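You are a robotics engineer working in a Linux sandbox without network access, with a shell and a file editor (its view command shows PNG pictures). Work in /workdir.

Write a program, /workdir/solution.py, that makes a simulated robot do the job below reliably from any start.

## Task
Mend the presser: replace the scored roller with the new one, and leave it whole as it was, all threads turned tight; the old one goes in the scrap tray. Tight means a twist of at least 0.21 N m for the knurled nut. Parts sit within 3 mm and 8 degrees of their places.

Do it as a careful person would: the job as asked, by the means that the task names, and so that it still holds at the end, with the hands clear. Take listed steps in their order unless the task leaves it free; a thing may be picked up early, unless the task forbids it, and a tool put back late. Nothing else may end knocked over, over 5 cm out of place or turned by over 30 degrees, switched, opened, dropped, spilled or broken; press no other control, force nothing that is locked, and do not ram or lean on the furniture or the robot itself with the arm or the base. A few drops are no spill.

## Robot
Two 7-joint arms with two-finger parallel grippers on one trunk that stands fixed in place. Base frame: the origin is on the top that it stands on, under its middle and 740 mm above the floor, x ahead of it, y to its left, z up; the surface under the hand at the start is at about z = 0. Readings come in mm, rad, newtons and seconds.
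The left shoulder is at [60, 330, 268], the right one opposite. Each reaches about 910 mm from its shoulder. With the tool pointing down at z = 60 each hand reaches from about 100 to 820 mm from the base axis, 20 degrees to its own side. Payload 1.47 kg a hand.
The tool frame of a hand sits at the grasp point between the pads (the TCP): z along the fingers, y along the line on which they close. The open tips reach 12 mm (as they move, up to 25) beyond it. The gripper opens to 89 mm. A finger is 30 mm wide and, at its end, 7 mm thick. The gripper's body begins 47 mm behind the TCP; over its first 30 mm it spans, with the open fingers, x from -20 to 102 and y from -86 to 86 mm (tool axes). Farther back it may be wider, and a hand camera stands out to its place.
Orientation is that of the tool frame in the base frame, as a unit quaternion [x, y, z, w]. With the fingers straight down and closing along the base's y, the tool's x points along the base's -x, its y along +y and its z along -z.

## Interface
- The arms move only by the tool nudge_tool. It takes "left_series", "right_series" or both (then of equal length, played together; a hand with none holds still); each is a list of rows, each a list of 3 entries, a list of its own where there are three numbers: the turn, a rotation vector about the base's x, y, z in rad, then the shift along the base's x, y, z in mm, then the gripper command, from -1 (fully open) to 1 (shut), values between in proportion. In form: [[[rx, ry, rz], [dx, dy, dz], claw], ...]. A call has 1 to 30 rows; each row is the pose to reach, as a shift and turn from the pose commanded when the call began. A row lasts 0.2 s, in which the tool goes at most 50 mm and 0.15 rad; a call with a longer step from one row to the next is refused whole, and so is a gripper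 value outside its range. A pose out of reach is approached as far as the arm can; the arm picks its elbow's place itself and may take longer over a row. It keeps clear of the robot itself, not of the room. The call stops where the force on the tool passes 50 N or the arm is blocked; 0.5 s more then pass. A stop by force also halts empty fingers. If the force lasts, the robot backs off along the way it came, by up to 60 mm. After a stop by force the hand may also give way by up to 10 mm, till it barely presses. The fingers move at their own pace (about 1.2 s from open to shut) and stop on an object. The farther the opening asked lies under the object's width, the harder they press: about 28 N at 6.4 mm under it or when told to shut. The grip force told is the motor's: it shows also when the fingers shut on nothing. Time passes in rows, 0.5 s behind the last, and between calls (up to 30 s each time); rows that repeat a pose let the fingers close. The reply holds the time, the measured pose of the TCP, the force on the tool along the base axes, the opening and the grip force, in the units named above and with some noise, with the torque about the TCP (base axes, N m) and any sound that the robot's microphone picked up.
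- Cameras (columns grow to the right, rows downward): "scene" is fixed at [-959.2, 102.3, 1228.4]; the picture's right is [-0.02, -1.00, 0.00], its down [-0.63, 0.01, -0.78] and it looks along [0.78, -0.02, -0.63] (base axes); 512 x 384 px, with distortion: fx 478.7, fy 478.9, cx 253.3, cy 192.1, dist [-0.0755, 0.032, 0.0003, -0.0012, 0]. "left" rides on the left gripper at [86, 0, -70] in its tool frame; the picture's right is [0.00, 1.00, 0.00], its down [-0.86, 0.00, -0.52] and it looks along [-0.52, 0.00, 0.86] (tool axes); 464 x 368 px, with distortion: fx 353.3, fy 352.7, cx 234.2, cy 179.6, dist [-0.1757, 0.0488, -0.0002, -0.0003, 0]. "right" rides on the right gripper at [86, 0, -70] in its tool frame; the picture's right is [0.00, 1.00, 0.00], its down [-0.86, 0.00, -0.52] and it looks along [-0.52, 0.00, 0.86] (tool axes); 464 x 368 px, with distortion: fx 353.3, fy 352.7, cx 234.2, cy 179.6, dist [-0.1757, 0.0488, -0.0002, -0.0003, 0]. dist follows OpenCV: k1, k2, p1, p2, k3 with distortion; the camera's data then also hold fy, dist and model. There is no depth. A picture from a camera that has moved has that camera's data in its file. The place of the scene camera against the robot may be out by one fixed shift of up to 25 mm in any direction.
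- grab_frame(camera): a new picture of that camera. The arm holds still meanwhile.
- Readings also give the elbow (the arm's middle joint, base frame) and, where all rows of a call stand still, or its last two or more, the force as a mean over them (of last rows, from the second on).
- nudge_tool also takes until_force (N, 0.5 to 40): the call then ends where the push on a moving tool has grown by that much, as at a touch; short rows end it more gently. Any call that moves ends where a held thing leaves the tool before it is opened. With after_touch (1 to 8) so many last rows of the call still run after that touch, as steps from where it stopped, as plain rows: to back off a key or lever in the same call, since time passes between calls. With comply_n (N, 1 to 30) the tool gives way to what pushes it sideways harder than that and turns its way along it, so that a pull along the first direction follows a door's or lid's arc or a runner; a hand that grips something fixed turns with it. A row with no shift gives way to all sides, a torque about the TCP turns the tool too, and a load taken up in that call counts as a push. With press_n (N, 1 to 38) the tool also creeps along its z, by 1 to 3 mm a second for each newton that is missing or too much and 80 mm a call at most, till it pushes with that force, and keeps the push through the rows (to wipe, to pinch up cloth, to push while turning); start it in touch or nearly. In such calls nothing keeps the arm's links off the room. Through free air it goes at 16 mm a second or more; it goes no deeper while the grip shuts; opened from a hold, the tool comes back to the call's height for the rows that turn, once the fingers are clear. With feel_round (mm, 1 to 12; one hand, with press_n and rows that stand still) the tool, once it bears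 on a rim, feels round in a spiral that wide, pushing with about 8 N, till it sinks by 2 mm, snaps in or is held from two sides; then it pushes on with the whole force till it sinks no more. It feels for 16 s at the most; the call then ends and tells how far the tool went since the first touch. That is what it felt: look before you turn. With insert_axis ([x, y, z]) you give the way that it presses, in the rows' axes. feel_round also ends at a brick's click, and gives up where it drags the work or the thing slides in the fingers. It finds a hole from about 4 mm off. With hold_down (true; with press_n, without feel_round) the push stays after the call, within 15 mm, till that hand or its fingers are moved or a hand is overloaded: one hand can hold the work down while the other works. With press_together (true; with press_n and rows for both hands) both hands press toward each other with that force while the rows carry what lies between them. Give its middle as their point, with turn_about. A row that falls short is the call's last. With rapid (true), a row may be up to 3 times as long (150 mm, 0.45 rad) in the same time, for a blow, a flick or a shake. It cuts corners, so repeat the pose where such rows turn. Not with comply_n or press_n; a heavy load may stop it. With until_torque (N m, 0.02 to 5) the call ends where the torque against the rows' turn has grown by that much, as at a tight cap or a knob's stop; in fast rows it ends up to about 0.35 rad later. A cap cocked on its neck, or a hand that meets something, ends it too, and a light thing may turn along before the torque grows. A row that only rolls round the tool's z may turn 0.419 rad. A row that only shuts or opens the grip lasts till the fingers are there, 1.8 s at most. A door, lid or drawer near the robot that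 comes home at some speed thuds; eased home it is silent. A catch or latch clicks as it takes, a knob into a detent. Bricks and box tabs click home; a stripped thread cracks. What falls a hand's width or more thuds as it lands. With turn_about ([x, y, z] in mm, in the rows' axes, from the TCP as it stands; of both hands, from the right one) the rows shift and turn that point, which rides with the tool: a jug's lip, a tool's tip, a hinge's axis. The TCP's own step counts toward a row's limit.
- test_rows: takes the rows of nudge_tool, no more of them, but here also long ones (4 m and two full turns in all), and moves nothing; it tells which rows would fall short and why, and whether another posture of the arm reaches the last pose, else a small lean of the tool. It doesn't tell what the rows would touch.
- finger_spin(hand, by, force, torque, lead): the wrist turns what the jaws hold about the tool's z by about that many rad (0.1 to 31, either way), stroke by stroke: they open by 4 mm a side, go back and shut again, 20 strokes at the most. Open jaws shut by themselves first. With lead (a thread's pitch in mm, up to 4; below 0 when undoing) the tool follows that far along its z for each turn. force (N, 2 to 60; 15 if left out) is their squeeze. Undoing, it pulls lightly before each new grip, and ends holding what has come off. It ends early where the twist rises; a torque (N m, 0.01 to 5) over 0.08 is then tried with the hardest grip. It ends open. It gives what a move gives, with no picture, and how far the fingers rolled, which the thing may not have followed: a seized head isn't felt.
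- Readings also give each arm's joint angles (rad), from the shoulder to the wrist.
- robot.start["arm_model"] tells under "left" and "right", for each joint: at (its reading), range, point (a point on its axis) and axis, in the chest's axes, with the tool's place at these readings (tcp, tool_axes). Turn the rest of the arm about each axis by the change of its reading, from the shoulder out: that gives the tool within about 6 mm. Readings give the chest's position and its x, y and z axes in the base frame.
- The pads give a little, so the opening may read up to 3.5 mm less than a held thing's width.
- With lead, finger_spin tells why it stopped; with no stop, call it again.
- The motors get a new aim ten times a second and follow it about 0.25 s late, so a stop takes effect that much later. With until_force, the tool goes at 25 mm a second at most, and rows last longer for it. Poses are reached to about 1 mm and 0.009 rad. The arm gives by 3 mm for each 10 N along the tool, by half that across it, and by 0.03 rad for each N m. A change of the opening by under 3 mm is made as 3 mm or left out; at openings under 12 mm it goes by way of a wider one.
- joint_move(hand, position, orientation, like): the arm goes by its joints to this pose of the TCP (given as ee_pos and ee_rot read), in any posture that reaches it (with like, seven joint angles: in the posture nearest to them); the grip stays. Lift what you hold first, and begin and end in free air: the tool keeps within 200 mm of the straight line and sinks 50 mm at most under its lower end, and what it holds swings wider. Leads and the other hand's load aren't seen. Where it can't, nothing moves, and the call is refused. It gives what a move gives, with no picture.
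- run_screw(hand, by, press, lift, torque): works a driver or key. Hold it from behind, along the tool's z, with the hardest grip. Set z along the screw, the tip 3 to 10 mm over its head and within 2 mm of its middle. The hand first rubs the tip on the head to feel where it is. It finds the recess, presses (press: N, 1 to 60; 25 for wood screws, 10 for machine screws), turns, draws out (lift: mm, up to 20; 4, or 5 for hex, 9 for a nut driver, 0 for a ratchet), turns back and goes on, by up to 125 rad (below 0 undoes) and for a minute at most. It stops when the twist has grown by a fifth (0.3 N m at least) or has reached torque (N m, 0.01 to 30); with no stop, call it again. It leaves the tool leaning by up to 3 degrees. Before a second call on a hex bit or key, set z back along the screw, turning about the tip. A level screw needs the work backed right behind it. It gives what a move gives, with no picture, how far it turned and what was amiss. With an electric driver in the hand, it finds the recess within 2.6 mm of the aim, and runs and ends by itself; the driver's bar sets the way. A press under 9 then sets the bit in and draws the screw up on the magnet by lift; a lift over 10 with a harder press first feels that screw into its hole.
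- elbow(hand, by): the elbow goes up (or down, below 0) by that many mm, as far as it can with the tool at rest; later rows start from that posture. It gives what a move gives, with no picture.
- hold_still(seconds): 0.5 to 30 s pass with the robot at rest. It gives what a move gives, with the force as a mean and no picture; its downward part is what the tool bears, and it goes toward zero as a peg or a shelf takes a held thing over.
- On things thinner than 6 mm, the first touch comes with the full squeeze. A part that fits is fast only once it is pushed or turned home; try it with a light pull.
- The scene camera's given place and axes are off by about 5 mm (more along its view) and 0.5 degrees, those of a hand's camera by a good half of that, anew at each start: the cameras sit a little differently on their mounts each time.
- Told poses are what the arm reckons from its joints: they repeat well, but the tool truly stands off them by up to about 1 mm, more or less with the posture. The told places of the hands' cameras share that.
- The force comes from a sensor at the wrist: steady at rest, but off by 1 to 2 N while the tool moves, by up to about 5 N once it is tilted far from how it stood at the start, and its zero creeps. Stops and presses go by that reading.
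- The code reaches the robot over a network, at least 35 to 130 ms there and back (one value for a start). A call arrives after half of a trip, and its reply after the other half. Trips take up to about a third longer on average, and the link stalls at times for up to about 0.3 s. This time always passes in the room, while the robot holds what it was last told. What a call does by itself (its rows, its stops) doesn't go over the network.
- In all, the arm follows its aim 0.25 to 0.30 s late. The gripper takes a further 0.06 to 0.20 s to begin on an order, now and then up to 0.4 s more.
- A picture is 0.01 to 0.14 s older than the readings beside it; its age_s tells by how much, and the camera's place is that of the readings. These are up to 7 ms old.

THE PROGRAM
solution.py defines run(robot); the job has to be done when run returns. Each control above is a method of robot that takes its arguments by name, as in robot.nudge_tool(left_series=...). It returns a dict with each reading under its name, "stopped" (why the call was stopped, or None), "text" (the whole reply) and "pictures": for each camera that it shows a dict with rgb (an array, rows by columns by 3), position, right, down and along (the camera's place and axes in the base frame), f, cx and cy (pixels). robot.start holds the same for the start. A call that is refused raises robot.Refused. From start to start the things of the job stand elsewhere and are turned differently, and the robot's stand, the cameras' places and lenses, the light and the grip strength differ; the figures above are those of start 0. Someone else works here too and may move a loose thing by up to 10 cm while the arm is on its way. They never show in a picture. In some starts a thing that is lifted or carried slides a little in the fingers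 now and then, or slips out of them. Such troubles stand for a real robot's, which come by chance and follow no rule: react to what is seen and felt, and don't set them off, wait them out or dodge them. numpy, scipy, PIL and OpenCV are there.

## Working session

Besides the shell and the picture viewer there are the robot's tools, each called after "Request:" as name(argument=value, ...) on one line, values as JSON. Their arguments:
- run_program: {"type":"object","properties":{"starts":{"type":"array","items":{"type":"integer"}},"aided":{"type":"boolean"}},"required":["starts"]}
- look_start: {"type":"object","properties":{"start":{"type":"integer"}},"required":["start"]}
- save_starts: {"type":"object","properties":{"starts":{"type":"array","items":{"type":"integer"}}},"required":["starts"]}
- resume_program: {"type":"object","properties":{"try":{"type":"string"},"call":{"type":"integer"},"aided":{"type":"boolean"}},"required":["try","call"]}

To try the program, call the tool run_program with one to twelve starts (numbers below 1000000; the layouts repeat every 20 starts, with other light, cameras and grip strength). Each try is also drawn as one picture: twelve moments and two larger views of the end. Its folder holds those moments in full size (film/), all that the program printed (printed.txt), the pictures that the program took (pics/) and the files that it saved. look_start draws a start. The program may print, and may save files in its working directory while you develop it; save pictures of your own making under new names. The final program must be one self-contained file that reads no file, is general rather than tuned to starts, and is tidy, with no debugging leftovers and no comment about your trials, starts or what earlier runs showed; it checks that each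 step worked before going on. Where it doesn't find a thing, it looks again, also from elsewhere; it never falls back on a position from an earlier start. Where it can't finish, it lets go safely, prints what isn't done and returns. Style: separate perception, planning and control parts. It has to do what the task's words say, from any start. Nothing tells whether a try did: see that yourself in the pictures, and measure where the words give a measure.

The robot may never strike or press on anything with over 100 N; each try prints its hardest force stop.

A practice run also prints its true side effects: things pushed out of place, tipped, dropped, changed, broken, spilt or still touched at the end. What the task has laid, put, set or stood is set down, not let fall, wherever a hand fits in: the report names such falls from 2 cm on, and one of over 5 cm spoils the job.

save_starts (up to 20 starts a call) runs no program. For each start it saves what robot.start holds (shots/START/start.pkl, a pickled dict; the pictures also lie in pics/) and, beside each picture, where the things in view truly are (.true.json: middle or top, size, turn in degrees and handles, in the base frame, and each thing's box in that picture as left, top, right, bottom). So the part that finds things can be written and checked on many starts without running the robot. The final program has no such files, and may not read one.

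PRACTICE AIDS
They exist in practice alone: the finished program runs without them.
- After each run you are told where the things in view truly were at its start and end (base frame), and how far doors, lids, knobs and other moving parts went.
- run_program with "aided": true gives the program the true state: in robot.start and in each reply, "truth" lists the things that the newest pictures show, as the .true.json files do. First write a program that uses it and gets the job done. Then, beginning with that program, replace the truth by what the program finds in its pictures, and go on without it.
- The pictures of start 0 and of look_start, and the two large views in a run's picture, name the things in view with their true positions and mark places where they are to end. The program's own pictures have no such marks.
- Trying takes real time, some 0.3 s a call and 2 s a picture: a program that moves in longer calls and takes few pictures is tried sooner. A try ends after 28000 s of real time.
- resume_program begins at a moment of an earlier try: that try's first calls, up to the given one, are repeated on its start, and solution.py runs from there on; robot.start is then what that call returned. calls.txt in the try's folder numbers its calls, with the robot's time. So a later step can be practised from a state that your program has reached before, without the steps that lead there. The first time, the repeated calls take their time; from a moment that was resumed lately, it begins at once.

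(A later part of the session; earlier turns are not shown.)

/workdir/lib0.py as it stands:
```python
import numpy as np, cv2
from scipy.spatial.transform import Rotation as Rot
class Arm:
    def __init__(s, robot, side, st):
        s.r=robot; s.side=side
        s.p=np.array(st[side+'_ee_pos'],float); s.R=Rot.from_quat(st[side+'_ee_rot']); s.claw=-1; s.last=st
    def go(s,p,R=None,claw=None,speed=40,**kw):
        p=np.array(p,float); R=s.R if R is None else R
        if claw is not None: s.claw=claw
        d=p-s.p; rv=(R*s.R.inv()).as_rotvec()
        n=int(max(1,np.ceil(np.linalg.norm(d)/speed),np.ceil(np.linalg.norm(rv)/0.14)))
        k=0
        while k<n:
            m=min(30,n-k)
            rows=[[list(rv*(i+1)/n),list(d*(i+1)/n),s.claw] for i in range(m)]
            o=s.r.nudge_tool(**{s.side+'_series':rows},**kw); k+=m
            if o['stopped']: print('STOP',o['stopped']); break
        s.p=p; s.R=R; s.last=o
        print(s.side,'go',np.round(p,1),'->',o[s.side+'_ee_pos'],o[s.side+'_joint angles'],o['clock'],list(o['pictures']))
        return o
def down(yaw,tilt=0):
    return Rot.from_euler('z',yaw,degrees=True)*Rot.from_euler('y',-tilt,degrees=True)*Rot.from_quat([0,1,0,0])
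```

```bash
cd /workdir; ls -R runs/002_start0; cat runs/002_start0/calls.txt | cut -c1-200 | head -30
cat > mont.py <<'E'
import sys, cv2, numpy as np
out=sys.argv[1]; cols=int(sys.argv[2]); sc=float(sys.argv[3]); fs=sys.argv[4:]
ims=[]
for f in fs:
    i=cv2.imread(f); i=cv2.resize(i,None,fx=sc,fy=sc,interpolation=cv2.INTER_CUBIC if sc>=1 else cv2.INTER_AREA)
    cv2.putText(i,'/'.join(f.split('/')[-3::2]),(2,12),0,0.4,(0,255,255),1); ims.append(i)
h=max(i.shape[0] for i in ims); w=max(i.shape[1] for i in ims)
rows=(len(ims)+cols-1)//cols
M=np.zeros((rows*h,cols*w,3),np.uint8)
for k,i in enumerate(ims): M[k//cols*h:k//cols*h+i.shape[0],k%cols*w:k%cols*w+i.shape[1]]=i
cv2.imwrite(out,M)
E
python3 mont.py pics/m.png 3 1.2 $(ls runs/002_start0/pics/*.png | grep -v 000_)
```

```text
runs/002_start0:
calls.txt
film
film.png
pics
printed.txt
solution.py

runs/002_start0/film:
00_0s.png
01_0s.png
02_5s.png
03_5s.png
04_5s.png
05_11s.png
06_11s.png
07_17s.png
08_17s.png
09_17s.png
10_19s.png
11_19s.png

runs/002_start0/pics:
000_left.json
000_left.png
000_right.json
000_right.png
000_scene.json
000_scene.png
005_left.json
005_left.png
007_left.json
007_left.png
009_left.json
009_left.png
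011_left.json
011_left.png
014_left.json
014_left.png
016_left.json
016_left.png
018_left.json
018_left.png
022_right.json
022_right.png
024_right.json
024_right.png
1 0.8 s nudge_tool
2 3.2 s nudge_tool
3 5.3 s nudge_tool
4 5.4 s grab_frame
5 6.4 s nudge_tool
6 6.5 s grab_frame
7 7.9 s nudge_tool
8 8.0 s grab_frame
9 9.7 s nudge_tool
10 9.8 s grab_frame
11 11.2 s nudge_tool
12 11.3 s grab_frame
13 12.3 s nudge_tool
14 12.4 s grab_frame
15 13.2 s nudge_tool
16 13.3 s grab_frame
17 15.3 s nudge_tool
18 17.4 s nudge_tool
19 17.4 s grab_frame
20 18.7 s nudge_tool
21 18.8 s grab_frame
```

View /workdir/pics/m.png

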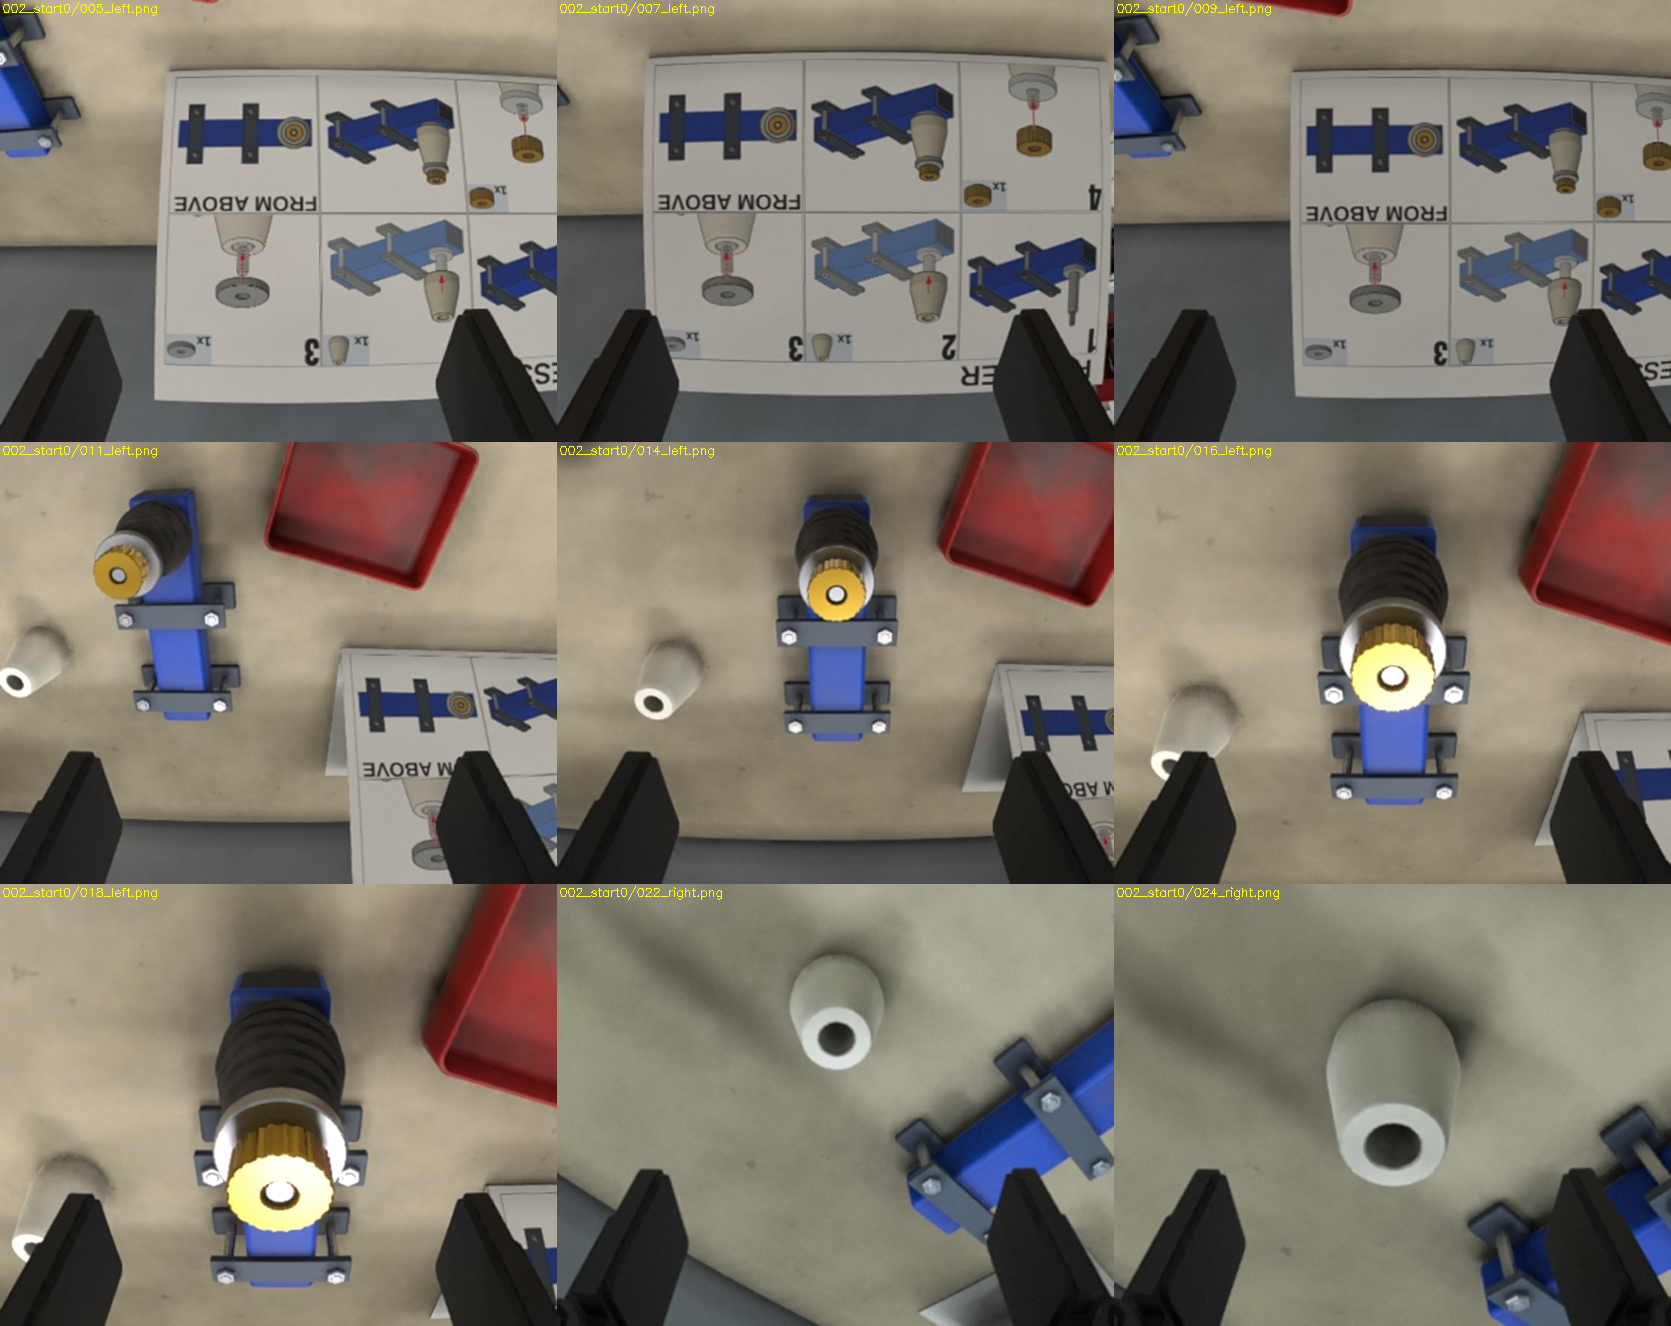

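```bash
cd /workdir; python3 -c "
import cv2
i=cv2.imread('runs/002_start0/pics/007_left.png')[::-1,::-1][20:330,:400]
cv2.imwrite('pics/m.png',cv2.resize(i,None,fx=3,fy=3,interpolation=cv2.INTER_CUBIC))"
```

```text
(no output)
```

View /workdir/pics/m.png

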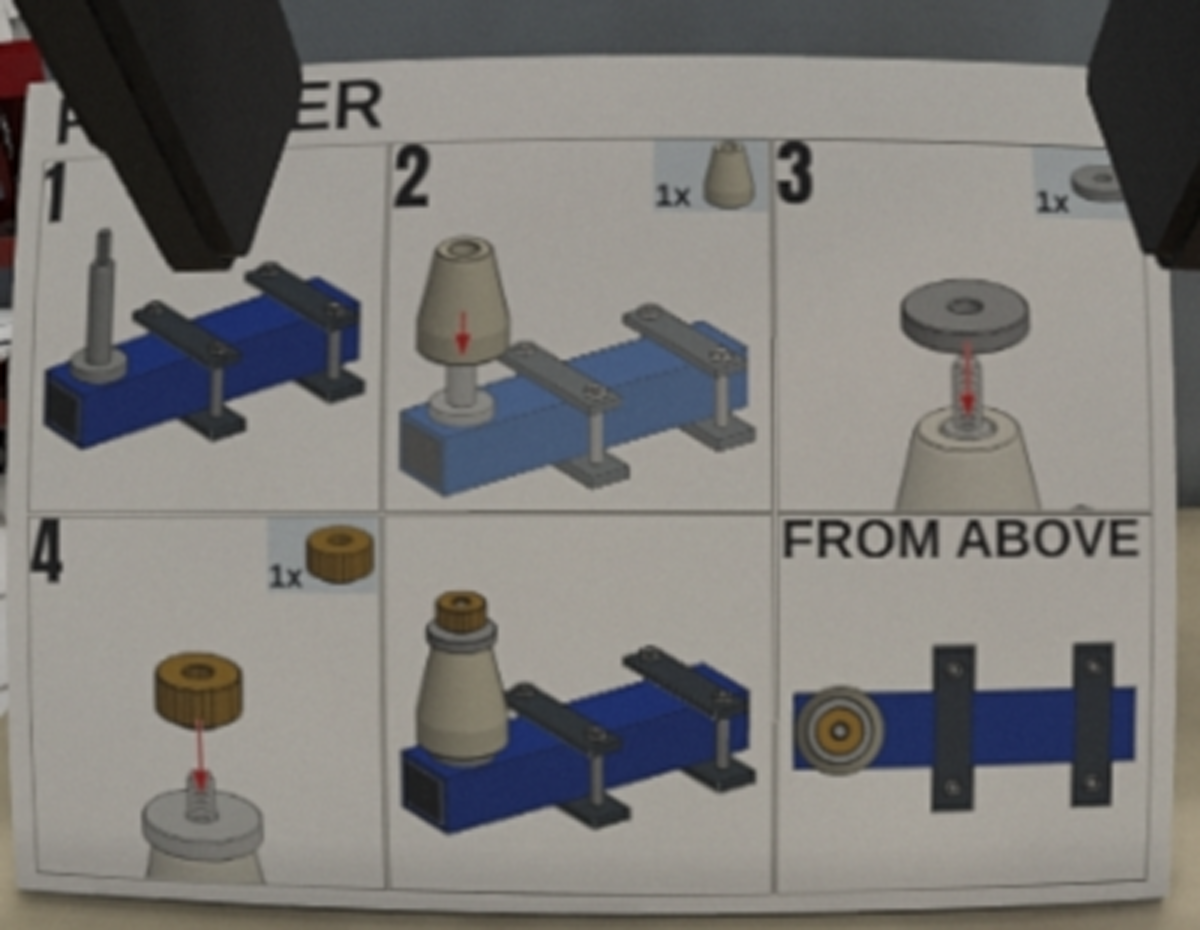

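```bash
cd /workdir; cat lib0.py > solution.py; cat >> solution.py <<'E'
def short(o,side):
    return '\n'.join(l for l in o['text'].split('\n') if not l.startswith(('right' if side=='left' else 'left','chest')) and 'elbow' not in l)
def run(robot):
    st=robot.start
    L=Arm(robot,'left',st); Rr=Arm(robot,'right',st)
    o=Rr.go([250,-330,400]);
    L.go([259,81,260],down(-45,0))
    for i in range(3):
        o=robot.hold_still(seconds=0.5); print(o['left_ee_pos'],o['left_ee_rot'])
    for k in range(3):
        e=L.p-np.array(o['left_ee_pos'])
        o=robot.nudge_tool(left_series=[[[0,0,0],list(e),-1]]); print(e,o['left_ee_pos'],o['left_ee_rot'])
    print(robot.test_rows(left_series=[[[0,0,0],[-200,-100,-100],-1]]))
    print(robot.test_rows(left_series=[[[0,0,0],[-20,-10,-10],-1]]))
    print(robot.test_rows(left_series=[[[0,0,3],[0,0,0],-1]]))
    L.go([259,81,200],claw=0); robot.grab_frame(camera='left')
    o=L.go([259,81,163],speed=10); print(short(o,'left')); robot.grab_frame(camera='left')
    o=robot.finger_spin(hand='left',by=-31,force=30,lead=-1.5); print(short(o,'left')); print(o.keys());robot.grab_frame(camera='left')
    o=robot.finger_spin(hand='left',by=-31,force=30,lead=-1.5); print(short(o,'left')); o=robot.grab_frame(camera='left'); print(o.keys(), o['truth'])
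E
```

```text
(no output)
```

Request:
run_program(starts=[0], aided=true)

```text
start 0: the program ran to its end; ended at 150 s after 19 calls; force stops 0; side effects: none; picture: runs/003_start0/film.png
truly, at the start (base frame, mm): roller middle [239.0, -132.0, 35.0], turned 88.0 degrees; retaining washer middle [259.0, 81.0, 131.0], turned -135.0 degrees; knurled nut middle [259.0, 81.0, 144.0], turned -135.0 degrees; scored roller middle [259.0, 81.0, 91.0], turned -135.0 degrees; scrap top [363.0, 221.0, 4.0], turned -151.0 degrees; scrap tray middle [363.0, 221.0, 20.0], turned -151.0 degrees; leaflet middle [688.0, 175.0, 133.0], turned -137.0 degrees
truly, at the end (base frame, mm): roller middle [239.0, -132.0, 35.0], turned 88.0 degrees; retaining washer middle [259.0, 81.0, 131.0], turned -135.0 degrees; knurled nut middle [259.0, 81.0, 151.0], turned -116.0 degrees; scored roller middle [259.0, 81.0, 91.0], turned -135.0 degrees; scrap top [363.0, 221.0, 4.0], turned -151.0 degrees; scrap tray middle [363.0, 221.0, 20.0], turned -151.0 degrees; leaflet middle [688.0, 175.0, 133.0], turned -137.0 degrees
.648, -0.347, 0.967, -2.745] 14.5 []
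clock: 14.5
left_ee_pos: [258.9, 80.5, 163.1]
left_ee_rot: [0.383, 0.924, 0.0, 0.001]
left_wrist_force: [-0.1, -0.1, 0.1]
left_ft_torque: [0.02, -0.02, 0.01]
left_grip_width: 44.5
left_grip_force: 0.0
left_joint angles: [1.508, -0.525, -0.593, 2.648, -0.347, 0.967, -2.745]
left joints allow a turn about the tool's z of: [0.873, -6.283]
clock: 84.7
left_ee_pos: [259.0, 80.8, 167.0]
left_ee_rot: [0.737, 0.676, -0.003, -0.001]
left_wrist_force: [0.0, -0.2, 0.1]
left_mean force: [0.07, -0.04, 0.09]
left_ft_torque: [0.03, -0.01, 0.0]
left_grip_width: 48.3
left_grip_force: 0.1
left_joint angles: [0.223, -0.55, 0.644, 2.635, 0.389, 0.998, 2.059]
fingers rolled: -17.977
strokes: 6
dict_keys(['stopped', 'text', 'clock', 'left_ee_pos', 'left_ee_rot', 'left_wrist_force', 'left_mean force', 'left_ft_torque', 'left_grip_width', 'left_grip_force', 'left_joint angles', 'left_elbow', 'right_ee_pos', 'right_ee_rot', 'right_wrist_force', 'right_mean force', 'right_ft_torque', 'right_grip_width', 'right_grip_force', 'right_joint angles', 'right_elbow', 'chest position', 'chest axes', 'fingers rolled', 'strokes', 'truth', 'pictures'])
clock: 149.4
left_ee_pos: [259.0, 80.6, 169.7]
left_ee_rot: [0.214, 0.977, -0.004, 0.005]
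left_wrist_force: [0.0, -0.3, 0.2]
left_mean force: [0.17, -0.17, 0.2]
left_ft_torque: [0.05, -0.01, 0.0]
left_grip_width: 48.3
left_grip_force: 0.0
left_joint angles: [-0.103, -0.759, 0.922, 2.613, 0.654, 1.133, 3.063]
fingers rolled: -13.788
strokes: 5
dict_keys(['stopped', 'text', 'taken', 'truth', 'pictures']) [{'name': 'roller', 'centre': [239.0, -132.0, 35.0], 'size': [58.0, 58.0, 70.0], 'yaw': 88.0, 'tilt': 0, 'foot_top_z': [0.0, 70.0]}, {'name': 'retaining washer', 'centre': [259.0, 81.0, 131.0], 'size': [44.0, 44.0, 8.0], 'yaw': -135.0, 'tilt': 0, 'foot_top_z': [127.0, 135.0]}, {'name': 'knurled nut', 'centre': [259.0, 81.0, 151.0], 'size': [32.0, 30.0, 18.0], 'yaw': -116.0, 'tilt': 0, 'foot_top_z': [142.0, 160.0]}, {'name': 'scored roller', 'centre': [259.0, 81.0, 91.0], 'size': [58.0, 58.0, 70.0], 'yaw': -135.0, 'tilt': 0, 'foot_top_z': [56.0, 126.0]}, {'name': 'scrap', 'top': [363.0, 221.0, 4.0], 'size': [144.0, 124.0], 'yaw': -151.0}, {'name': 'scrap tray', 'centre': [363.0, 221.0, 20.0], 'size': [150.0, 130.0, 40.0], 'yaw': -151.0, 'tilt': 0, 'foot_top_z': [0.0, 40.0]}, {'name': 'leaflet', 'centre': [688.0, 175.0, 133.0], 'size': [420.0, 193.0, 265.0], 'yaw': -137.0, 'tilt': 0, 'foot_top_z': [0.0, 265.0]}]
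```

```bash
cd /workdir; head -30 runs/003_start0/printed.txt; python3 mont.py pics/m.png 2 1.3 $(ls runs/003_start0/pics/*.png | grep -v 000_)
```

```text
right go [ 250. -330.  400.] -> [249.8, -329.8, 400.0] [0.576, -0.97, -0.241, 2.229, -0.206, 1.861, -2.763] 2.4 []
left go [259.  81. 260.] -> [259.6, 81.7, 260.8] [1.522, -0.639, -0.508, 2.438, -0.305, 1.288, -2.738] 5.2 []
[259.6, 81.7, 260.7] [0.383, 0.924, 0.0, 0.001]
[259.6, 81.7, 260.7] [0.383, 0.924, 0.0, 0.001]
[259.6, 81.7, 260.7] [0.383, 0.924, 0.0, 0.001]
[-0.6 -0.7 -0.7] [258.1, 80.9, 259.6] [0.383, 0.924, -0.001, 0.002]
[0.9 0.1 0.4] [259.5, 80.9, 259.5] [0.383, 0.924, -0.001, 0.001]
[-0.5  0.1  0.5] [258.5, 80.6, 260.5] [0.383, 0.924, -0.002, 0.001]
{'stopped': None, 'text': 'every row is in reach', 'every row is in reach': '', 'truth': [{'name': 'roller', 'centre': [239.0, -132.0, 35.0], 'size': [58.0, 58.0, 70.0], 'yaw': 88.0, 'tilt': 0, 'foot_top_z': [0.0, 70.0]}, {'name': 'retaining washer', 'centre': [259.0, 81.0, 131.0], 'size': [44.0, 44.0, 8.0], 'yaw': -135.0, 'tilt': 0, 'foot_top_z': [127.0, 135.0]}, {'name': 'knurled nut', 'centre': [259.0, 81.0, 144.0], 'size': [32.0, 30.0, 18.0], 'yaw': -135.0, 'tilt': 0, 'foot_top_z': [135.0, 153.0]}, {'name': 'scored roller', 'centre': [259.0, 81.0, 91.0], 'size': [58.0, 58.0, 70.0], 'yaw': -135.0, 'tilt': 0, 'foot_top_z': [56.0, 126.0]}, {'name': 'scrap', 'top': [363.0, 221.0, 4.0], 'size': [144.0, 124.0], 'yaw': -151.0}, {'name': 'scrap tray', 'centre': [363.0, 221.0, 20.0], 'size': [150.0, 130.0, 40.0], 'yaw': -151.0, 'tilt': 0, 'foot_top_z': [0.0, 40.0]}], 'pictures': {}}
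{'stopped': None, 'text': 'every row is in reach', 'every row is in reach': '', 'truth': [{'name': 'roller', 'centre': [239.0, -132.0, 35.0], 'size': [58.0, 58.0, 70.0], 'yaw': 88.0, 'tilt': 0, 'foot_top_z': [0.0, 70.0]}, {'name': 'retaining washer', 'centre': [259.0, 81.0, 131.0], 'size': [44.0, 44.0, 8.0], 'yaw': -135.0, 'tilt': 0, 'foot_top_z': [127.0, 135.0]}, {'name': 'knurled nut', 'centre': [259.0, 81.0, 144.0], 'size': [32.0, 30.0, 18.0], 'yaw': -135.0, 'tilt': 0, 'foot_top_z': [135.0, 153.0]}, {'name': 'scored roller', 'centre': [259.0, 81.0, 91.0], 'size': [58.0, 58.0, 70.0], 'yaw': -135.0, 'tilt': 0, 'foot_top_z': [56.0, 126.0]}, {'name': 'scrap', 'top': [363.0, 221.0, 4.0], 'size': [144.0, 124.0], 'yaw': -151.0}, {'name': 'scrap tray', 'centre': [363.0, 221.0, 20.0], 'size': [150.0, 130.0, 40.0], 'yaw': -151.0, 'tilt': 0, 'foot_top_z': [0.0, 40.0]}], 'pictures': {}}
{'stopped': None, 'text': 'every row is in reach', 'every row is in reach': '', 'truth': [{'name': 'roller', 'centre': [239.0, -132.0, 35.0], 'size': [58.0, 58.0, 70.0], 'yaw': 88.0, 'tilt': 0, 'foot_top_z': [0.0, 70.0]}, {'name': 'retaining washer', 'centre': [259.0, 81.0, 131.0], 'size': [44.0, 44.0, 8.0], 'yaw': -135.0, 'tilt': 0, 'foot_top_z': [127.0, 135.0]}, {'name': 'knurled nut', 'centre': [259.0, 81.0, 144.0], 'size': [32.0, 30.0, 18.0], 'yaw': -135.0, 'tilt': 0, 'foot_top_z': [135.0, 153.0]}, {'name': 'scored roller', 'centre': [259.0, 81.0, 91.0], 'size': [58.0, 58.0, 70.0], 'yaw': -135.0, 'tilt': 0, 'foot_top_z': [56.0, 126.0]}, {'name': 'scrap', 'top': [363.0, 221.0, 4.0], 'size': [144.0, 124.0], 'yaw': -151.0}, {'name': 'scrap tray', 'centre': [363.0, 221.0, 20.0], 'size': [150.0, 130.0, 40.0], 'yaw': -151.0, 'tilt': 0, 'foot_top_z': [0.0, 40.0]}], 'pictures': {}}
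left go [259.  81. 200.] -> [258.9, 80.9, 200.6] [1.51, -0.586, -0.557, 2.576, -0.333, 1.1, -2.738] 13.0 []
left go [259.  81. 163.] -> [258.9, 80.5, 163.1] [1.508, -0.525, -0.593, 2.648, -0.347, 0.967, -2.745] 14.5 []
clock: 14.5
left_ee_pos: [258.9, 80.5, 163.1]
left_ee_rot: [0.383, 0.924, 0.0, 0.001]
left_wrist_force: [-0.1, -0.1, 0.1]
left_ft_torque: [0.02, -0.02, 0.01]
left_grip_width: 44.5
left_grip_force: 0.0
left_joint angles: [1.508, -0.525, -0.593, 2.648, -0.347, 0.967, -2.745]
left joints allow a turn about the tool's z of: [0.873, -6.283]
clock: 84.7
left_ee_pos: [259.0, 80.8, 167.0]
left_ee_rot: [0.737, 0.676, -0.003, -0.001]
left_wrist_force: [0.0, -0.2, 0.1]
left_mean force: [0.07, -0.04, 0.09]
left_ft_torque: [0.03, -0.01, 0.0]
left_grip_width: 48.3
left_grip_force: 0.1
```

View /workdir/pics/m.png

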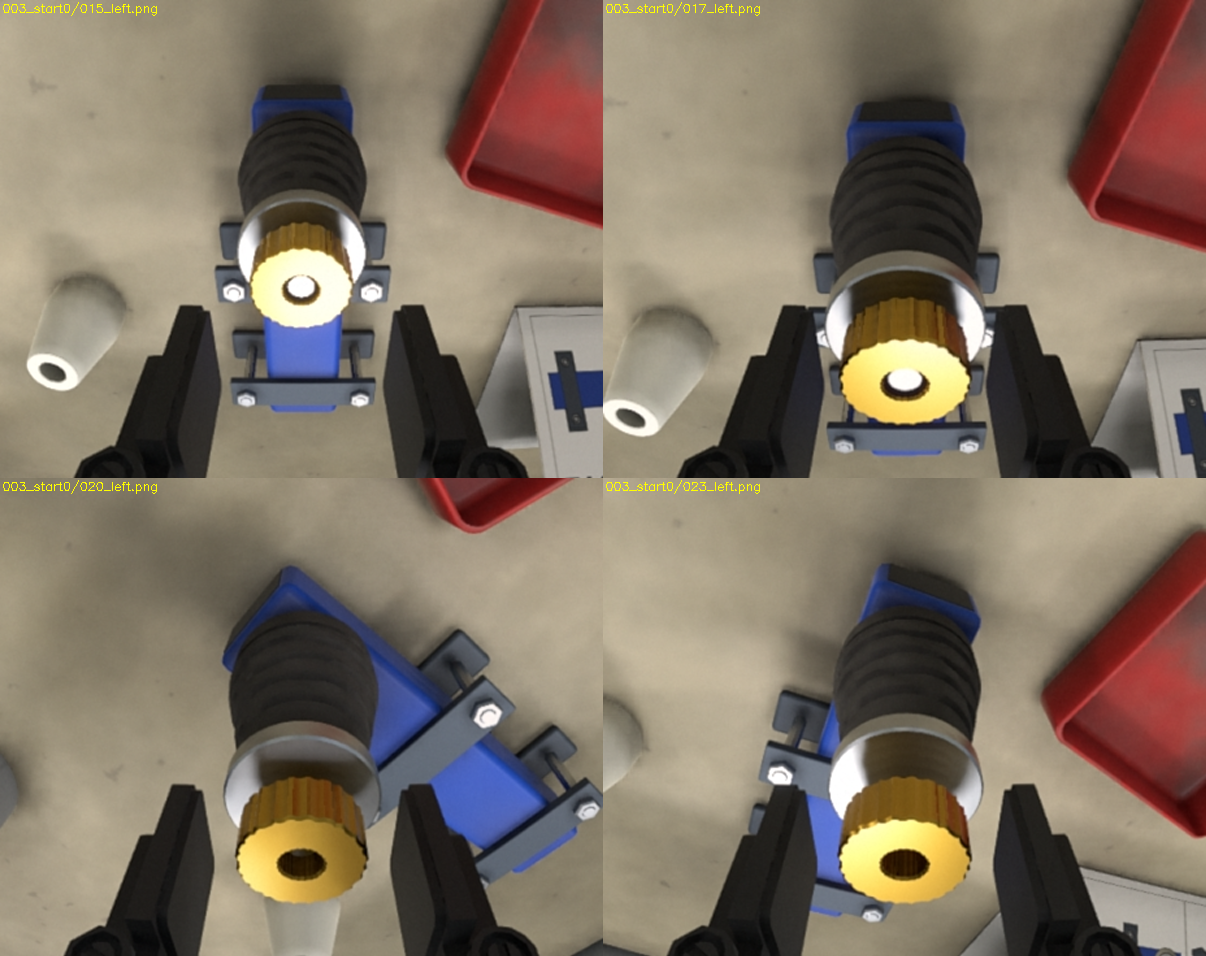

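View /workdir/runs/003_start0/film.png

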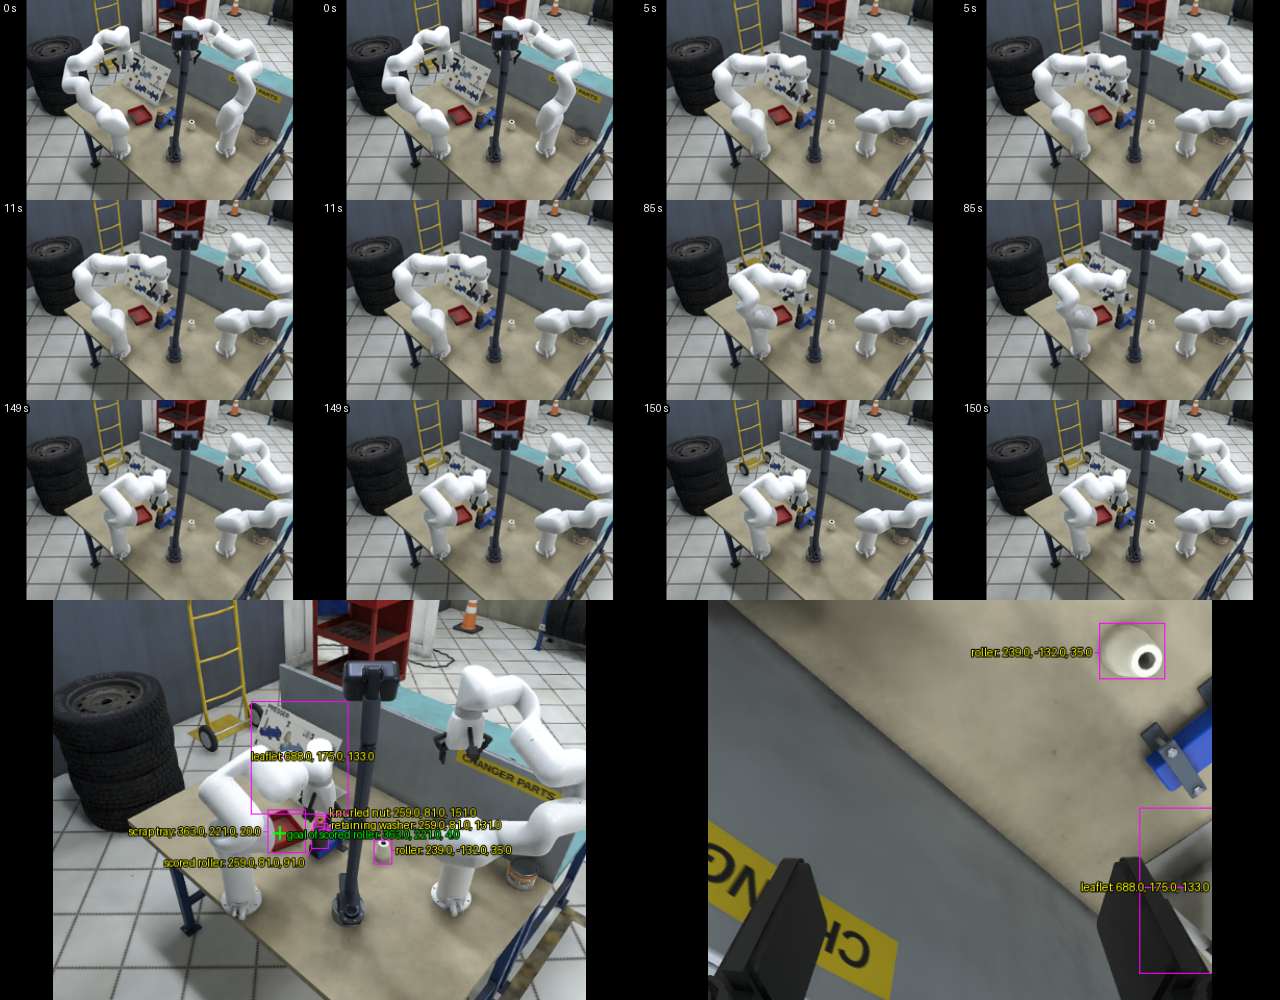

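```bash
cd /workdir; cat >> lib0.py <<'E'
def short(o,side):
    return ' | '.join(l for l in o['text'].split('\n') if not l.startswith(('right' if side=='left' else 'left','chest')) and 'elbow' not in l)
def tr(o,name):
    for t in o['truth']:
        if t['name']==name: return t['centre'],t['yaw'],t['tilt']
def sync(A,o):
    A.p=np.array(o[A.side+'_ee_pos'],float); A.R=Rot.from_quat(o[A.side+'_ee_rot'])
def cl(w): return 1-2*w/88.8
E
cat lib0.py > solution.py; cat >> solution.py <<'E'
def run(robot):
    st=robot.start
    L=Arm(robot,'left',st)
    for i in range(4):
        o=robot.finger_spin(hand='left',by=-31,force=30,lead=-1.5); print(short(o,'left')); print(tr(robot.grab_frame(camera='left'),'knurled nut'))
        if o['left_grip_width']<36: break
    sync(L,o)
E
```

```text
(no output)
```

Request:
resume_program(try="runs/003_start0", call=18, aided=true)

```text
start 0: the program ran to its end; ended at 209 s after 2 calls; force stops 0; side effects: br nut is still touched; picture: runs/004_start0/film.png
truly, at the start (base frame, mm): roller middle [239.0, -132.0, 35.0], turned 88.0 degrees; retaining washer middle [259.0, 81.0, 131.0], turned -135.0 degrees; knurled nut middle [259.0, 81.0, 144.0], turned -135.0 degrees; scored roller middle [259.0, 81.0, 91.0], turned -135.0 degrees; scrap top [363.0, 221.0, 4.0], turned -151.0 degrees; scrap tray middle [363.0, 221.0, 20.0], turned -151.0 degrees; leaflet middle [688.0, 175.0, 133.0], turned -137.0 degrees
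truly, at the end (base frame, mm): roller middle [239.0, -132.0, 35.0], turned 88.0 degrees; retaining washer middle [259.0, 81.0, 131.0], turned -135.0 degrees; knurled nut middle [259.0, 81.0, 158.0], turned 89.0 degrees; scored roller middle [259.0, 81.0, 91.0], turned -135.0 degrees; scrap top [363.0, 221.0, 4.0], turned -151.0 degrees; scrap tray middle [363.0, 221.0, 20.0], turned -151.0 degrees; leaflet middle [688.0, 175.0, 133.0], turned -137.0 degrees
clock: 208.8 | left_ee_pos: [259.2, 81.0, 177.0] | left_ee_rot: [0.209, 0.978, 0.0, 0.001] | left_wrist_force: [0.3, -0.1, -0.8] | left_ft_torque: [0.0, 0.04, 0.0] | left_grip_width: 31.2 | left_grip_force: 27.8 | left_joint angles: [-0.258, -0.918, 1.009, 2.574, 0.777, 1.281, 2.955] | fingers rolled: -10.472 | strokes: 6 | stopped: it has come off its thread and is still held
([259.0, 81.0, 158.0], 89.0, 1)
```

```bash
cd /workdir; ls runs
```

```text
002_start0
003_start0
004_start0
```

```bash
cd /workdir; cat >> lib0.py <<'E'
def grip(A,c):
    A.claw=c
    o=A.r.nudge_tool(**{A.side+'_series':[[[0,0,0],[0,0,0],c]]*2}); print('grip',short(o,A.side)); return o
def touch(A,dz,f=4,n=None,**kw):
    n=n or int(np.ceil(abs(dz)/2))
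    o=A.r.nudge_tool(**{A.side+'_series':[[[0,0,0],[0,0,-dz*(i+1)/n],A.claw] for i in range(n)]},until_force=f,**kw)
    print('touch',short(o,A.side)); A.p[2]=o[A.side+'_ee_pos'][2]; return o
def pic(A,name=None):
    o=A.r.grab_frame(camera=A.side)
    if name: print('   truth',name,tr(o,name))
    return o
E
cat lib0.py > solution.py; cat >> solution.py <<'E'
def run(robot):
    st=robot.start
    L=Arm(robot,'left',st); L.claw=1
    Rr=Arm(robot,'right',st)
    N='knurled nut'; W='retaining washer'; S='scored roller'
    L.go([259,81,215],speed=15); pic(L,N)
    L.go([200,200,215],down(0)); pic(L,N)
    L.go([200,200,40],speed=25); pic(L,N)
    touch(L,20); pic(L,N)
    grip(L,cl(60)); pic(L,N)
    L.go([200,200,70],speed=25); pic(L,N)
    L.go([200,200,230],speed=35); pic(L,N)
    L.go([259,81,220],down(0)); pic(L,W)
    L.go([259,81,175]); pic(L,W)
    L.go([259,81,149],speed=10); pic(L,W)
    grip(L,1); pic(L,W)
    L.go([259,81,200],speed=8); pic(L,W)
    L.go([140,100,200],down(45)); pic(L,W)
    L.go([140,100,40],speed=25); pic(L,W)
    touch(L,25); pic(L,W)
    grip(L,cl(60)); pic(L,W)
    L.go([140,100,70],speed=25); pic(L,W)
    L.go([140,100,230],speed=35); pic(L,W)
    L.go([259,81,220],down(0),claw=-1); pic(L,S)
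    L.go([259,81,170]); pic(L,S)
    L.go([259,81,112],speed=10); pic(L,S)
    grip(L,1); pic(L,S)
    L.go([259,81,230],speed=10); pic(L,S)
    L.go([363,221,230]); pic(L,S)
    L.go([363,221,75],speed=25); pic(L,S)
    touch(L,25); pic(L,S)
    grip(L,-1); pic(L,S)
    L.go([363,221,230],speed=25); pic(L,S)
    L.go([259,81,220],down(0)); pic(L,S)
    L.go([259,81,175],down(0)); pic(L,S)
    L.go([259,81,250],down(0))
    L.go([300,300,350],down(0))
E
```

```text
(no output)
```

Request:
resume_program(try="runs/004_start0", call=19, aided=true)

```text
start 0: the program ran to its end; ended at 262 s after 62 calls; force stops 0; side effects: none; picture: runs/005_start0/film.png
truly, at the start (base frame, mm): roller middle [239.0, -132.0, 35.0], turned 88.0 degrees; retaining washer middle [259.0, 81.0, 131.0], turned -135.0 degrees; knurled nut middle [259.0, 81.0, 144.0], turned -135.0 degrees; scored roller middle [259.0, 81.0, 91.0], turned -135.0 degrees; scrap top [363.0, 221.0, 4.0], turned -151.0 degrees; scrap tray middle [363.0, 221.0, 20.0], turned -151.0 degrees; leaflet middle [688.0, 175.0, 133.0], turned -137.0 degrees
truly, at the end (base frame, mm): roller middle [239.0, -132.0, 35.0], turned 88.0 degrees; retaining washer middle [259.0, 81.0, 131.0], turned -135.0 degrees; knurled nut middle [207.0, 186.0, 9.0], turned 98.0 degrees; scored roller middle [259.0, 81.0, 91.0], turned -135.0 degrees; scrap top [363.0, 221.0, 4.0], turned -151.0 degrees; scrap tray middle [363.0, 221.0, 20.0], turned -151.0 degrees; leaflet middle [688.0, 175.0, 133.0], turned -137.0 degrees
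pos: [374.5, 48.7, 436.5] | left_ee_rot: [0.377, 0.926, 0.0, 0.001] | left_wrist_force: [0.2, 0.2, 0.1] | left_mean force: [0.15, 0.17, 0.07] | left_ft_torque: [-0.03, 0.01, 0.01] | left_grip_width: 0.0 | left_grip_force: 21.3 | left_joint angles: [-1.466, -1.162, 0.771, 1.457, 1.108, 2.34, 2.222] | left joints allow a turn about the tool's z of: [5.934, -0.873]
   truth scored roller ([259.0, 81.0, 91.0], -135.0, 0)
left go [259.  81. 230.] -> [374.4, 48.7, 554.3] [-1.777, -0.712, 1.005, 0.698, 1.192, 2.505, 2.576] 244.0 []
   truth scored roller ([259.0, 81.0, 91.0], -135.0, 0)
left go [363. 221. 230.] -> [478.8, 189.1, 554.2] [-2.506, -0.62, 1.381, 0.342, 1.281, 2.505, 2.414] 245.7 []
   truth scored roller ([259.0, 81.0, 91.0], -135.0, 0)
left go [363. 221.  75.] -> [478.4, 189.4, 399.4] [-1.834, -1.206, 0.85, 1.538, 1.126, 2.251, 1.843] 247.9 []
   truth scored roller ([259.0, 81.0, 91.0], -135.0, 0)
touch clock: 251.2 | left_ee_pos: [478.6, 189.2, 374.4] | left_ee_rot: [0.375, 0.927, -0.001, 0.0] | left_wrist_force: [0.3, 0.0, -0.1] | left_ft_torque: [0.0, 0.02, 0.01] | left_grip_width: 0.0 | left_grip_force: 21.6 | left_joint angles: [-1.801, -1.258, 0.867, 1.625, 1.134, 2.215, 1.827] | left joints allow a turn about the tool's z of: [5.585, -1.222]
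   truth scored roller ([259.0, 81.0, 91.0], -135.0, 0)
grip clock: 253.5 | left_ee_pos: [478.6, 189.3, 374.5] | left_ee_rot: [0.375, 0.927, -0.001, 0.0] | left_wrist_force: [0.2, 0.1, 0.0] | left_mean force: [0.32, 0.08, -0.04] | left_ft_torque: [-0.01, 0.02, 0.01] | left_grip_width: 88.8 | left_grip_force: 0.0 | left_joint angles: [-1.801, -1.258, 0.867, 1.625, 1.134, 2.215, 1.827] | left joints allow a turn about the tool's z of: [5.585, -1.222]
   truth scored roller ([259.0, 81.0, 91.0], -135.0, 0)
left go [363. 221. 230.] -> [478.8, 188.7, 230.4] [-1.667, -1.562, 1.019, 2.005, 1.309, 2.065, 1.773] 255.4 []
   truth scored roller ([259.0, 81.0, 91.0], -135.0, 0)
left go [259.  81. 220.] -> [374.4, 48.8, 220.7] [-0.96, -1.11, 1.21, 2.135, 0.995, 1.6, 2.325] 257.8 []
   truth scored roller ([259.0, 81.0, 91.0], -135.0, 0)
left go [259.  81. 175.] -> [374.6, 48.9, 174.9] [-0.939, -1.079, 1.316, 2.213, 1.031, 1.47, 2.328] 258.9 []
   truth scored roller ([259.0, 81.0, 91.0], -135.0, 0)
left go [259.  81. 250.] -> [375.0, 49.0, 250.3] [-0.934, -1.011, 1.175, 2.084, 0.901, 1.595, 2.372] 260.2 []
left go [300. 300. 350.] -> [415.8, 267.9, 350.0] [-1.127, -0.766, 0.853, 2.037, 0.557, 1.658, 1.986] 262.2 []
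```

```bash
cd /workdir; ls runs; cat runs/004_start0/calls.txt | tail -5; cat runs/005*/printed.txt | sed 's/left_//g; s/| ee_rot[^|]*//; s/| joint angles[^|]*//; s/| left joints[^|]*//'
```

```text
002_start0
003_start0
004_start0
005_start0
16 84.7 s finger_spin
17 84.8 s grab_frame
18 149.4 s finger_spin
19 208.8 s finger_spin
20 208.9 s grab_frame
left go [259.  81. 215.] -> [258.6, 80.9, 215.4] [-0.298, -0.981, 0.939, 2.496, 0.745, 1.421, 2.936] 210.0 []
   truth knurled nut ([259.0, 81.0, 196.0], 88.0, 1)
left go [200. 200. 215.] -> [206.6, 184.8, 215.2] [-0.41, -1.506, 0.724, 2.735, 0.747, 1.81, 2.951] 211.5 []
   truth knurled nut ([207.0, 185.0, 196.0], 110.0, 1)
left go [200. 200.  40.] -> [206.8, 184.6, 215.3] [-0.41, -1.506, 0.724, 2.735, 0.747, 1.81, 2.951] 212.4 []
   truth knurled nut ([207.0, 185.0, 196.0], 110.0, 1)
touch clock: 214.4 | ee_pos: [207.0, 184.9, 209.0] | wrist_force: [0.0, 0.1, -0.9] | ft_torque: [-0.02, -0.01, 0.0] | grip_width: 31.2 | grip_force: 28.1 | left hand out of reach, approached as far as the arm can: row 5 (row 5: the arm would meet the robot's body; short by 4.0 mm and 0.0 rad) 
   truth knurled nut ([207.0, 185.0, 190.0], 110.0, 1)
grip clock: 216.2 | ee_pos: [207.1, 185.0, 208.9] | wrist_force: [0.2, 0.0, 0.0] | mean force: [0.13, 0.07, -0.19] | ft_torque: [0.0, 0.02, 0.0] | grip_width: 60.5 | grip_force: 0.0 | heard: thud
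   truth knurled nut ([207.0, 186.0, 9.0], 98.0, 0)
left go [200. 200.  70.] -> [207.1, 185.0, 208.9] [-0.278, -1.41, 0.705, 2.768, 0.7, 1.696, 3.053] 217.1 []
   truth knurled nut ([207.0, 186.0, 9.0], 98.0, 0)
left go [200. 200. 230.] -> [206.8, 185.7, 369.2] [-0.768, -1.347, 0.489, 2.246, 0.571, 2.131, 2.77] 218.8 []
   truth knurled nut ([207.0, 186.0, 9.0], 98.0, 0)
left go [259.  81. 220.] -> [265.9, 65.8, 358.8] [-0.822, -1.222, 0.78, 2.016, 0.833, 2.047, 3.06] 220.3 []
   truth retaining washer ([259.0, 81.0, 131.0], -135.0, 0)
left go [259.  81. 175.] -> [266.2, 66.3, 353.6] [-0.815, -1.234, 0.782, 2.035, 0.84, 2.037, 3.056] 221.2 []
   truth retaining washer ([259.0, 81.0, 131.0], -135.0, 0)
left go [259.  81. 149.] -> [265.9, 66.2, 352.4] [-0.815, -1.236, 0.784, 2.039, 0.841, 2.035, 3.056] 222.1 []
   truth retaining washer ([259.0, 81.0, 131.0], -135.0, 0)
grip clock: 224.1 | ee_pos: [265.9, 66.2, 352.3] | wrist_force: [0.3, 0.0, 0.0] | mean force: [0.21, 0.06, 0.06] | ft_torque: [-0.01, 0.03, 0.01] | grip_width: 0.0 | grip_force: 22.5 
   truth retaining washer ([259.0, 81.0, 131.0], -135.0, 0)
left go [259.  81. 200.] -> [265.4, 66.1, 403.9] [-0.962, -1.215, 0.705, 1.854, 0.848, 2.199, 3.004] 226.2 []
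   truth retaining washer ([259.0, 81.0, 131.0], -135.0, 0)
left go [140. 100. 200.] -> [255.7, 67.7, 403.4] [-0.955, -1.241, 0.682, 1.869, 0.846, 2.224, 3.063] 227.1 []
   truth retaining washer ([259.0, 81.0, 131.0], -135.0, 0)
left go [140. 100.  40.] -> [255.8, 67.6, 403.4] [-0.955, -1.239, 0.682, 1.868, 0.846, 2.224, 3.063] 228.0 []
   truth retaining washer ([259.0, 81.0, 131.0], -135.0, 0)
touch clock: 229.1 | ee_pos: [255.8, 67.6, 403.4] | wrist_force: [0.4, 0.1, 0.1] | ft_torque: [-0.01, 0.05, 0.0] | grip_width: 0.0 | grip_force: 22.4 | left hand out of reach, approached as far as the arm can: row 2 (row 2: the arm would meet the robot's body; short by 3.0 mm and 0.0 rad) 
   truth retaining washer ([259.0, 81.0, 131.0], -135.0, 0)
grip clock: 231.0 | ee_pos: [255.8, 67.7, 403.3] | wrist_force: [0.4, 0.1, 0.0] | mean force: [0.34, 0.09, 0.03] | ft_torque: [0.0, 0.05, 0.0] | grip_width: 59.5 | grip_force: 0.0 
   truth retaining washer ([259.0, 81.0, 131.0], -135.0, 0)
left go [140. 100.  70.] -> [255.8, 67.7, 403.3] [-0.955, -1.239, 0.682, 1.868, 0.846, 2.224, 3.063] 231.9 []
   truth retaining washer ([259.0, 81.0, 131.0], -135.0, 0)
left go [140. 100. 230.] -> [255.6, 68.2, 555.1] [-1.449, -0.946, 0.49, 1.098, 1.089, 2.697, 3.061] 233.7 []
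   truth retaining washer ([259.0, 81.0, 131.0], -135.0, 0)
left go [259.  81. 220.] -> [374.6, 48.9, 544.8] [-1.702, -0.759, 0.948, 0.812, 1.155, 2.478, 2.513] 235.6 []
   truth scored roller ([259.0, 81.0, 91.0], -135.0, 0)
left go [259.  81. 170.] -> [375.0, 49.4, 494.8] [-1.553, -0.979, 0.798, 1.178, 1.115, 2.412, 2.327] 236.7 []
   truth scored roller ([259.0, 81.0, 91.0], -135.0, 0)
left go [259.  81. 112.] -> [374.4, 48.7, 436.5] [-1.466, -1.162, 0.771, 1.457, 1.108, 2.342, 2.222] 238.6 []
   truth scored roller ([259.0, 81.0, 91.0], -135.0, 0)
grip clock: 240.9 | ee_pos: [374.5, 48.7, 436.5] | wrist_force: [0.2, 0.2, 0.1] | mean force: [0.15, 0.17, 0.07] | ft_torque: [-0.03, 0.01, 0.01] | grip_width: 0.0 | grip_force: 21.3 
   truth scored roller ([259.0, 81.0, 91.0], -135.0, 0)
left go [259.  81. 230.] -> [374.4, 48.7, 554.3] [-1.777, -0.712, 1.005, 0.698, 1.192, 2.505, 2.576] 244.0 []
   truth scored roller ([259.0, 81.0, 91.0], -135.0, 0)
left go [363. 221. 230.] -> [478.8, 189.1, 554.2] [-2.506, -0.62, 1.381, 0.342, 1.281, 2.505, 2.414] 245.7 []
   truth scored roller ([259.0, 81.0, 91.0], -135.0, 0)
left go [363. 221.  75.] -> [478.4, 189.4, 399.4] [-1.834, -1.206, 0.85, 1.538, 1.126, 2.251, 1.843] 247.9 []
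   truth scored roller ([259.0, 81.0, 91.0], -135.0, 0)
touch clock: 251.2 | ee_pos: [478.6, 189.2, 374.4] | wrist_force: [0.3, 0.0, -0.1] | ft_torque: [0.0, 0.02, 0.01] | grip_width: 0.0 | grip_force: 21.6 
   truth scored roller ([259.0, 81.0, 91.0], -135.0, 0)
grip clock: 253.5 | ee_pos: [478.6, 189.3, 374.5] | wrist_force: [0.2, 0.1, 0.0] | mean force: [0.32, 0.08, -0.04] | ft_torque: [-0.01, 0.02, 0.01] | grip_width: 88.8 | grip_force: 0.0 
   truth scored roller ([259.0, 81.0, 91.0], -135.0, 0)
left go [363. 221. 230.] -> [478.8, 188.7, 230.4] [-1.667, -1.562, 1.019, 2.005, 1.309, 2.065, 1.773] 255.4 []
   truth scored roller ([259.0, 81.0, 91.0], -135.0, 0)
left go [259.  81. 220.] -> [374.4, 48.8, 220.7] [-0.96, -1.11, 1.21, 2.135, 0.995, 1.6, 2.325] 257.8 []
   truth scored roller ([259.0, 81.0, 91.0], -135.0, 0)
left go [259.  81. 175.] -> [374.6, 48.9, 174.9] [-0.939, -1.079, 1.316, 2.213, 1.031, 1.47, 2.328] 258.9 []
   truth scored roller ([259.0, 81.0, 91.0], -135.0, 0)
left go [259.  81. 250.] -> [375.0, 49.0, 250.3] [-0.934, -1.011, 1.175, 2.084, 0.901, 1.595, 2.372] 260.2 []
left go [300. 300. 350.] -> [415.8, 267.9, 350.0] [-1.127, -0.766, 0.853, 2.037, 0.557, 1.658, 1.986] 262.2 []
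```

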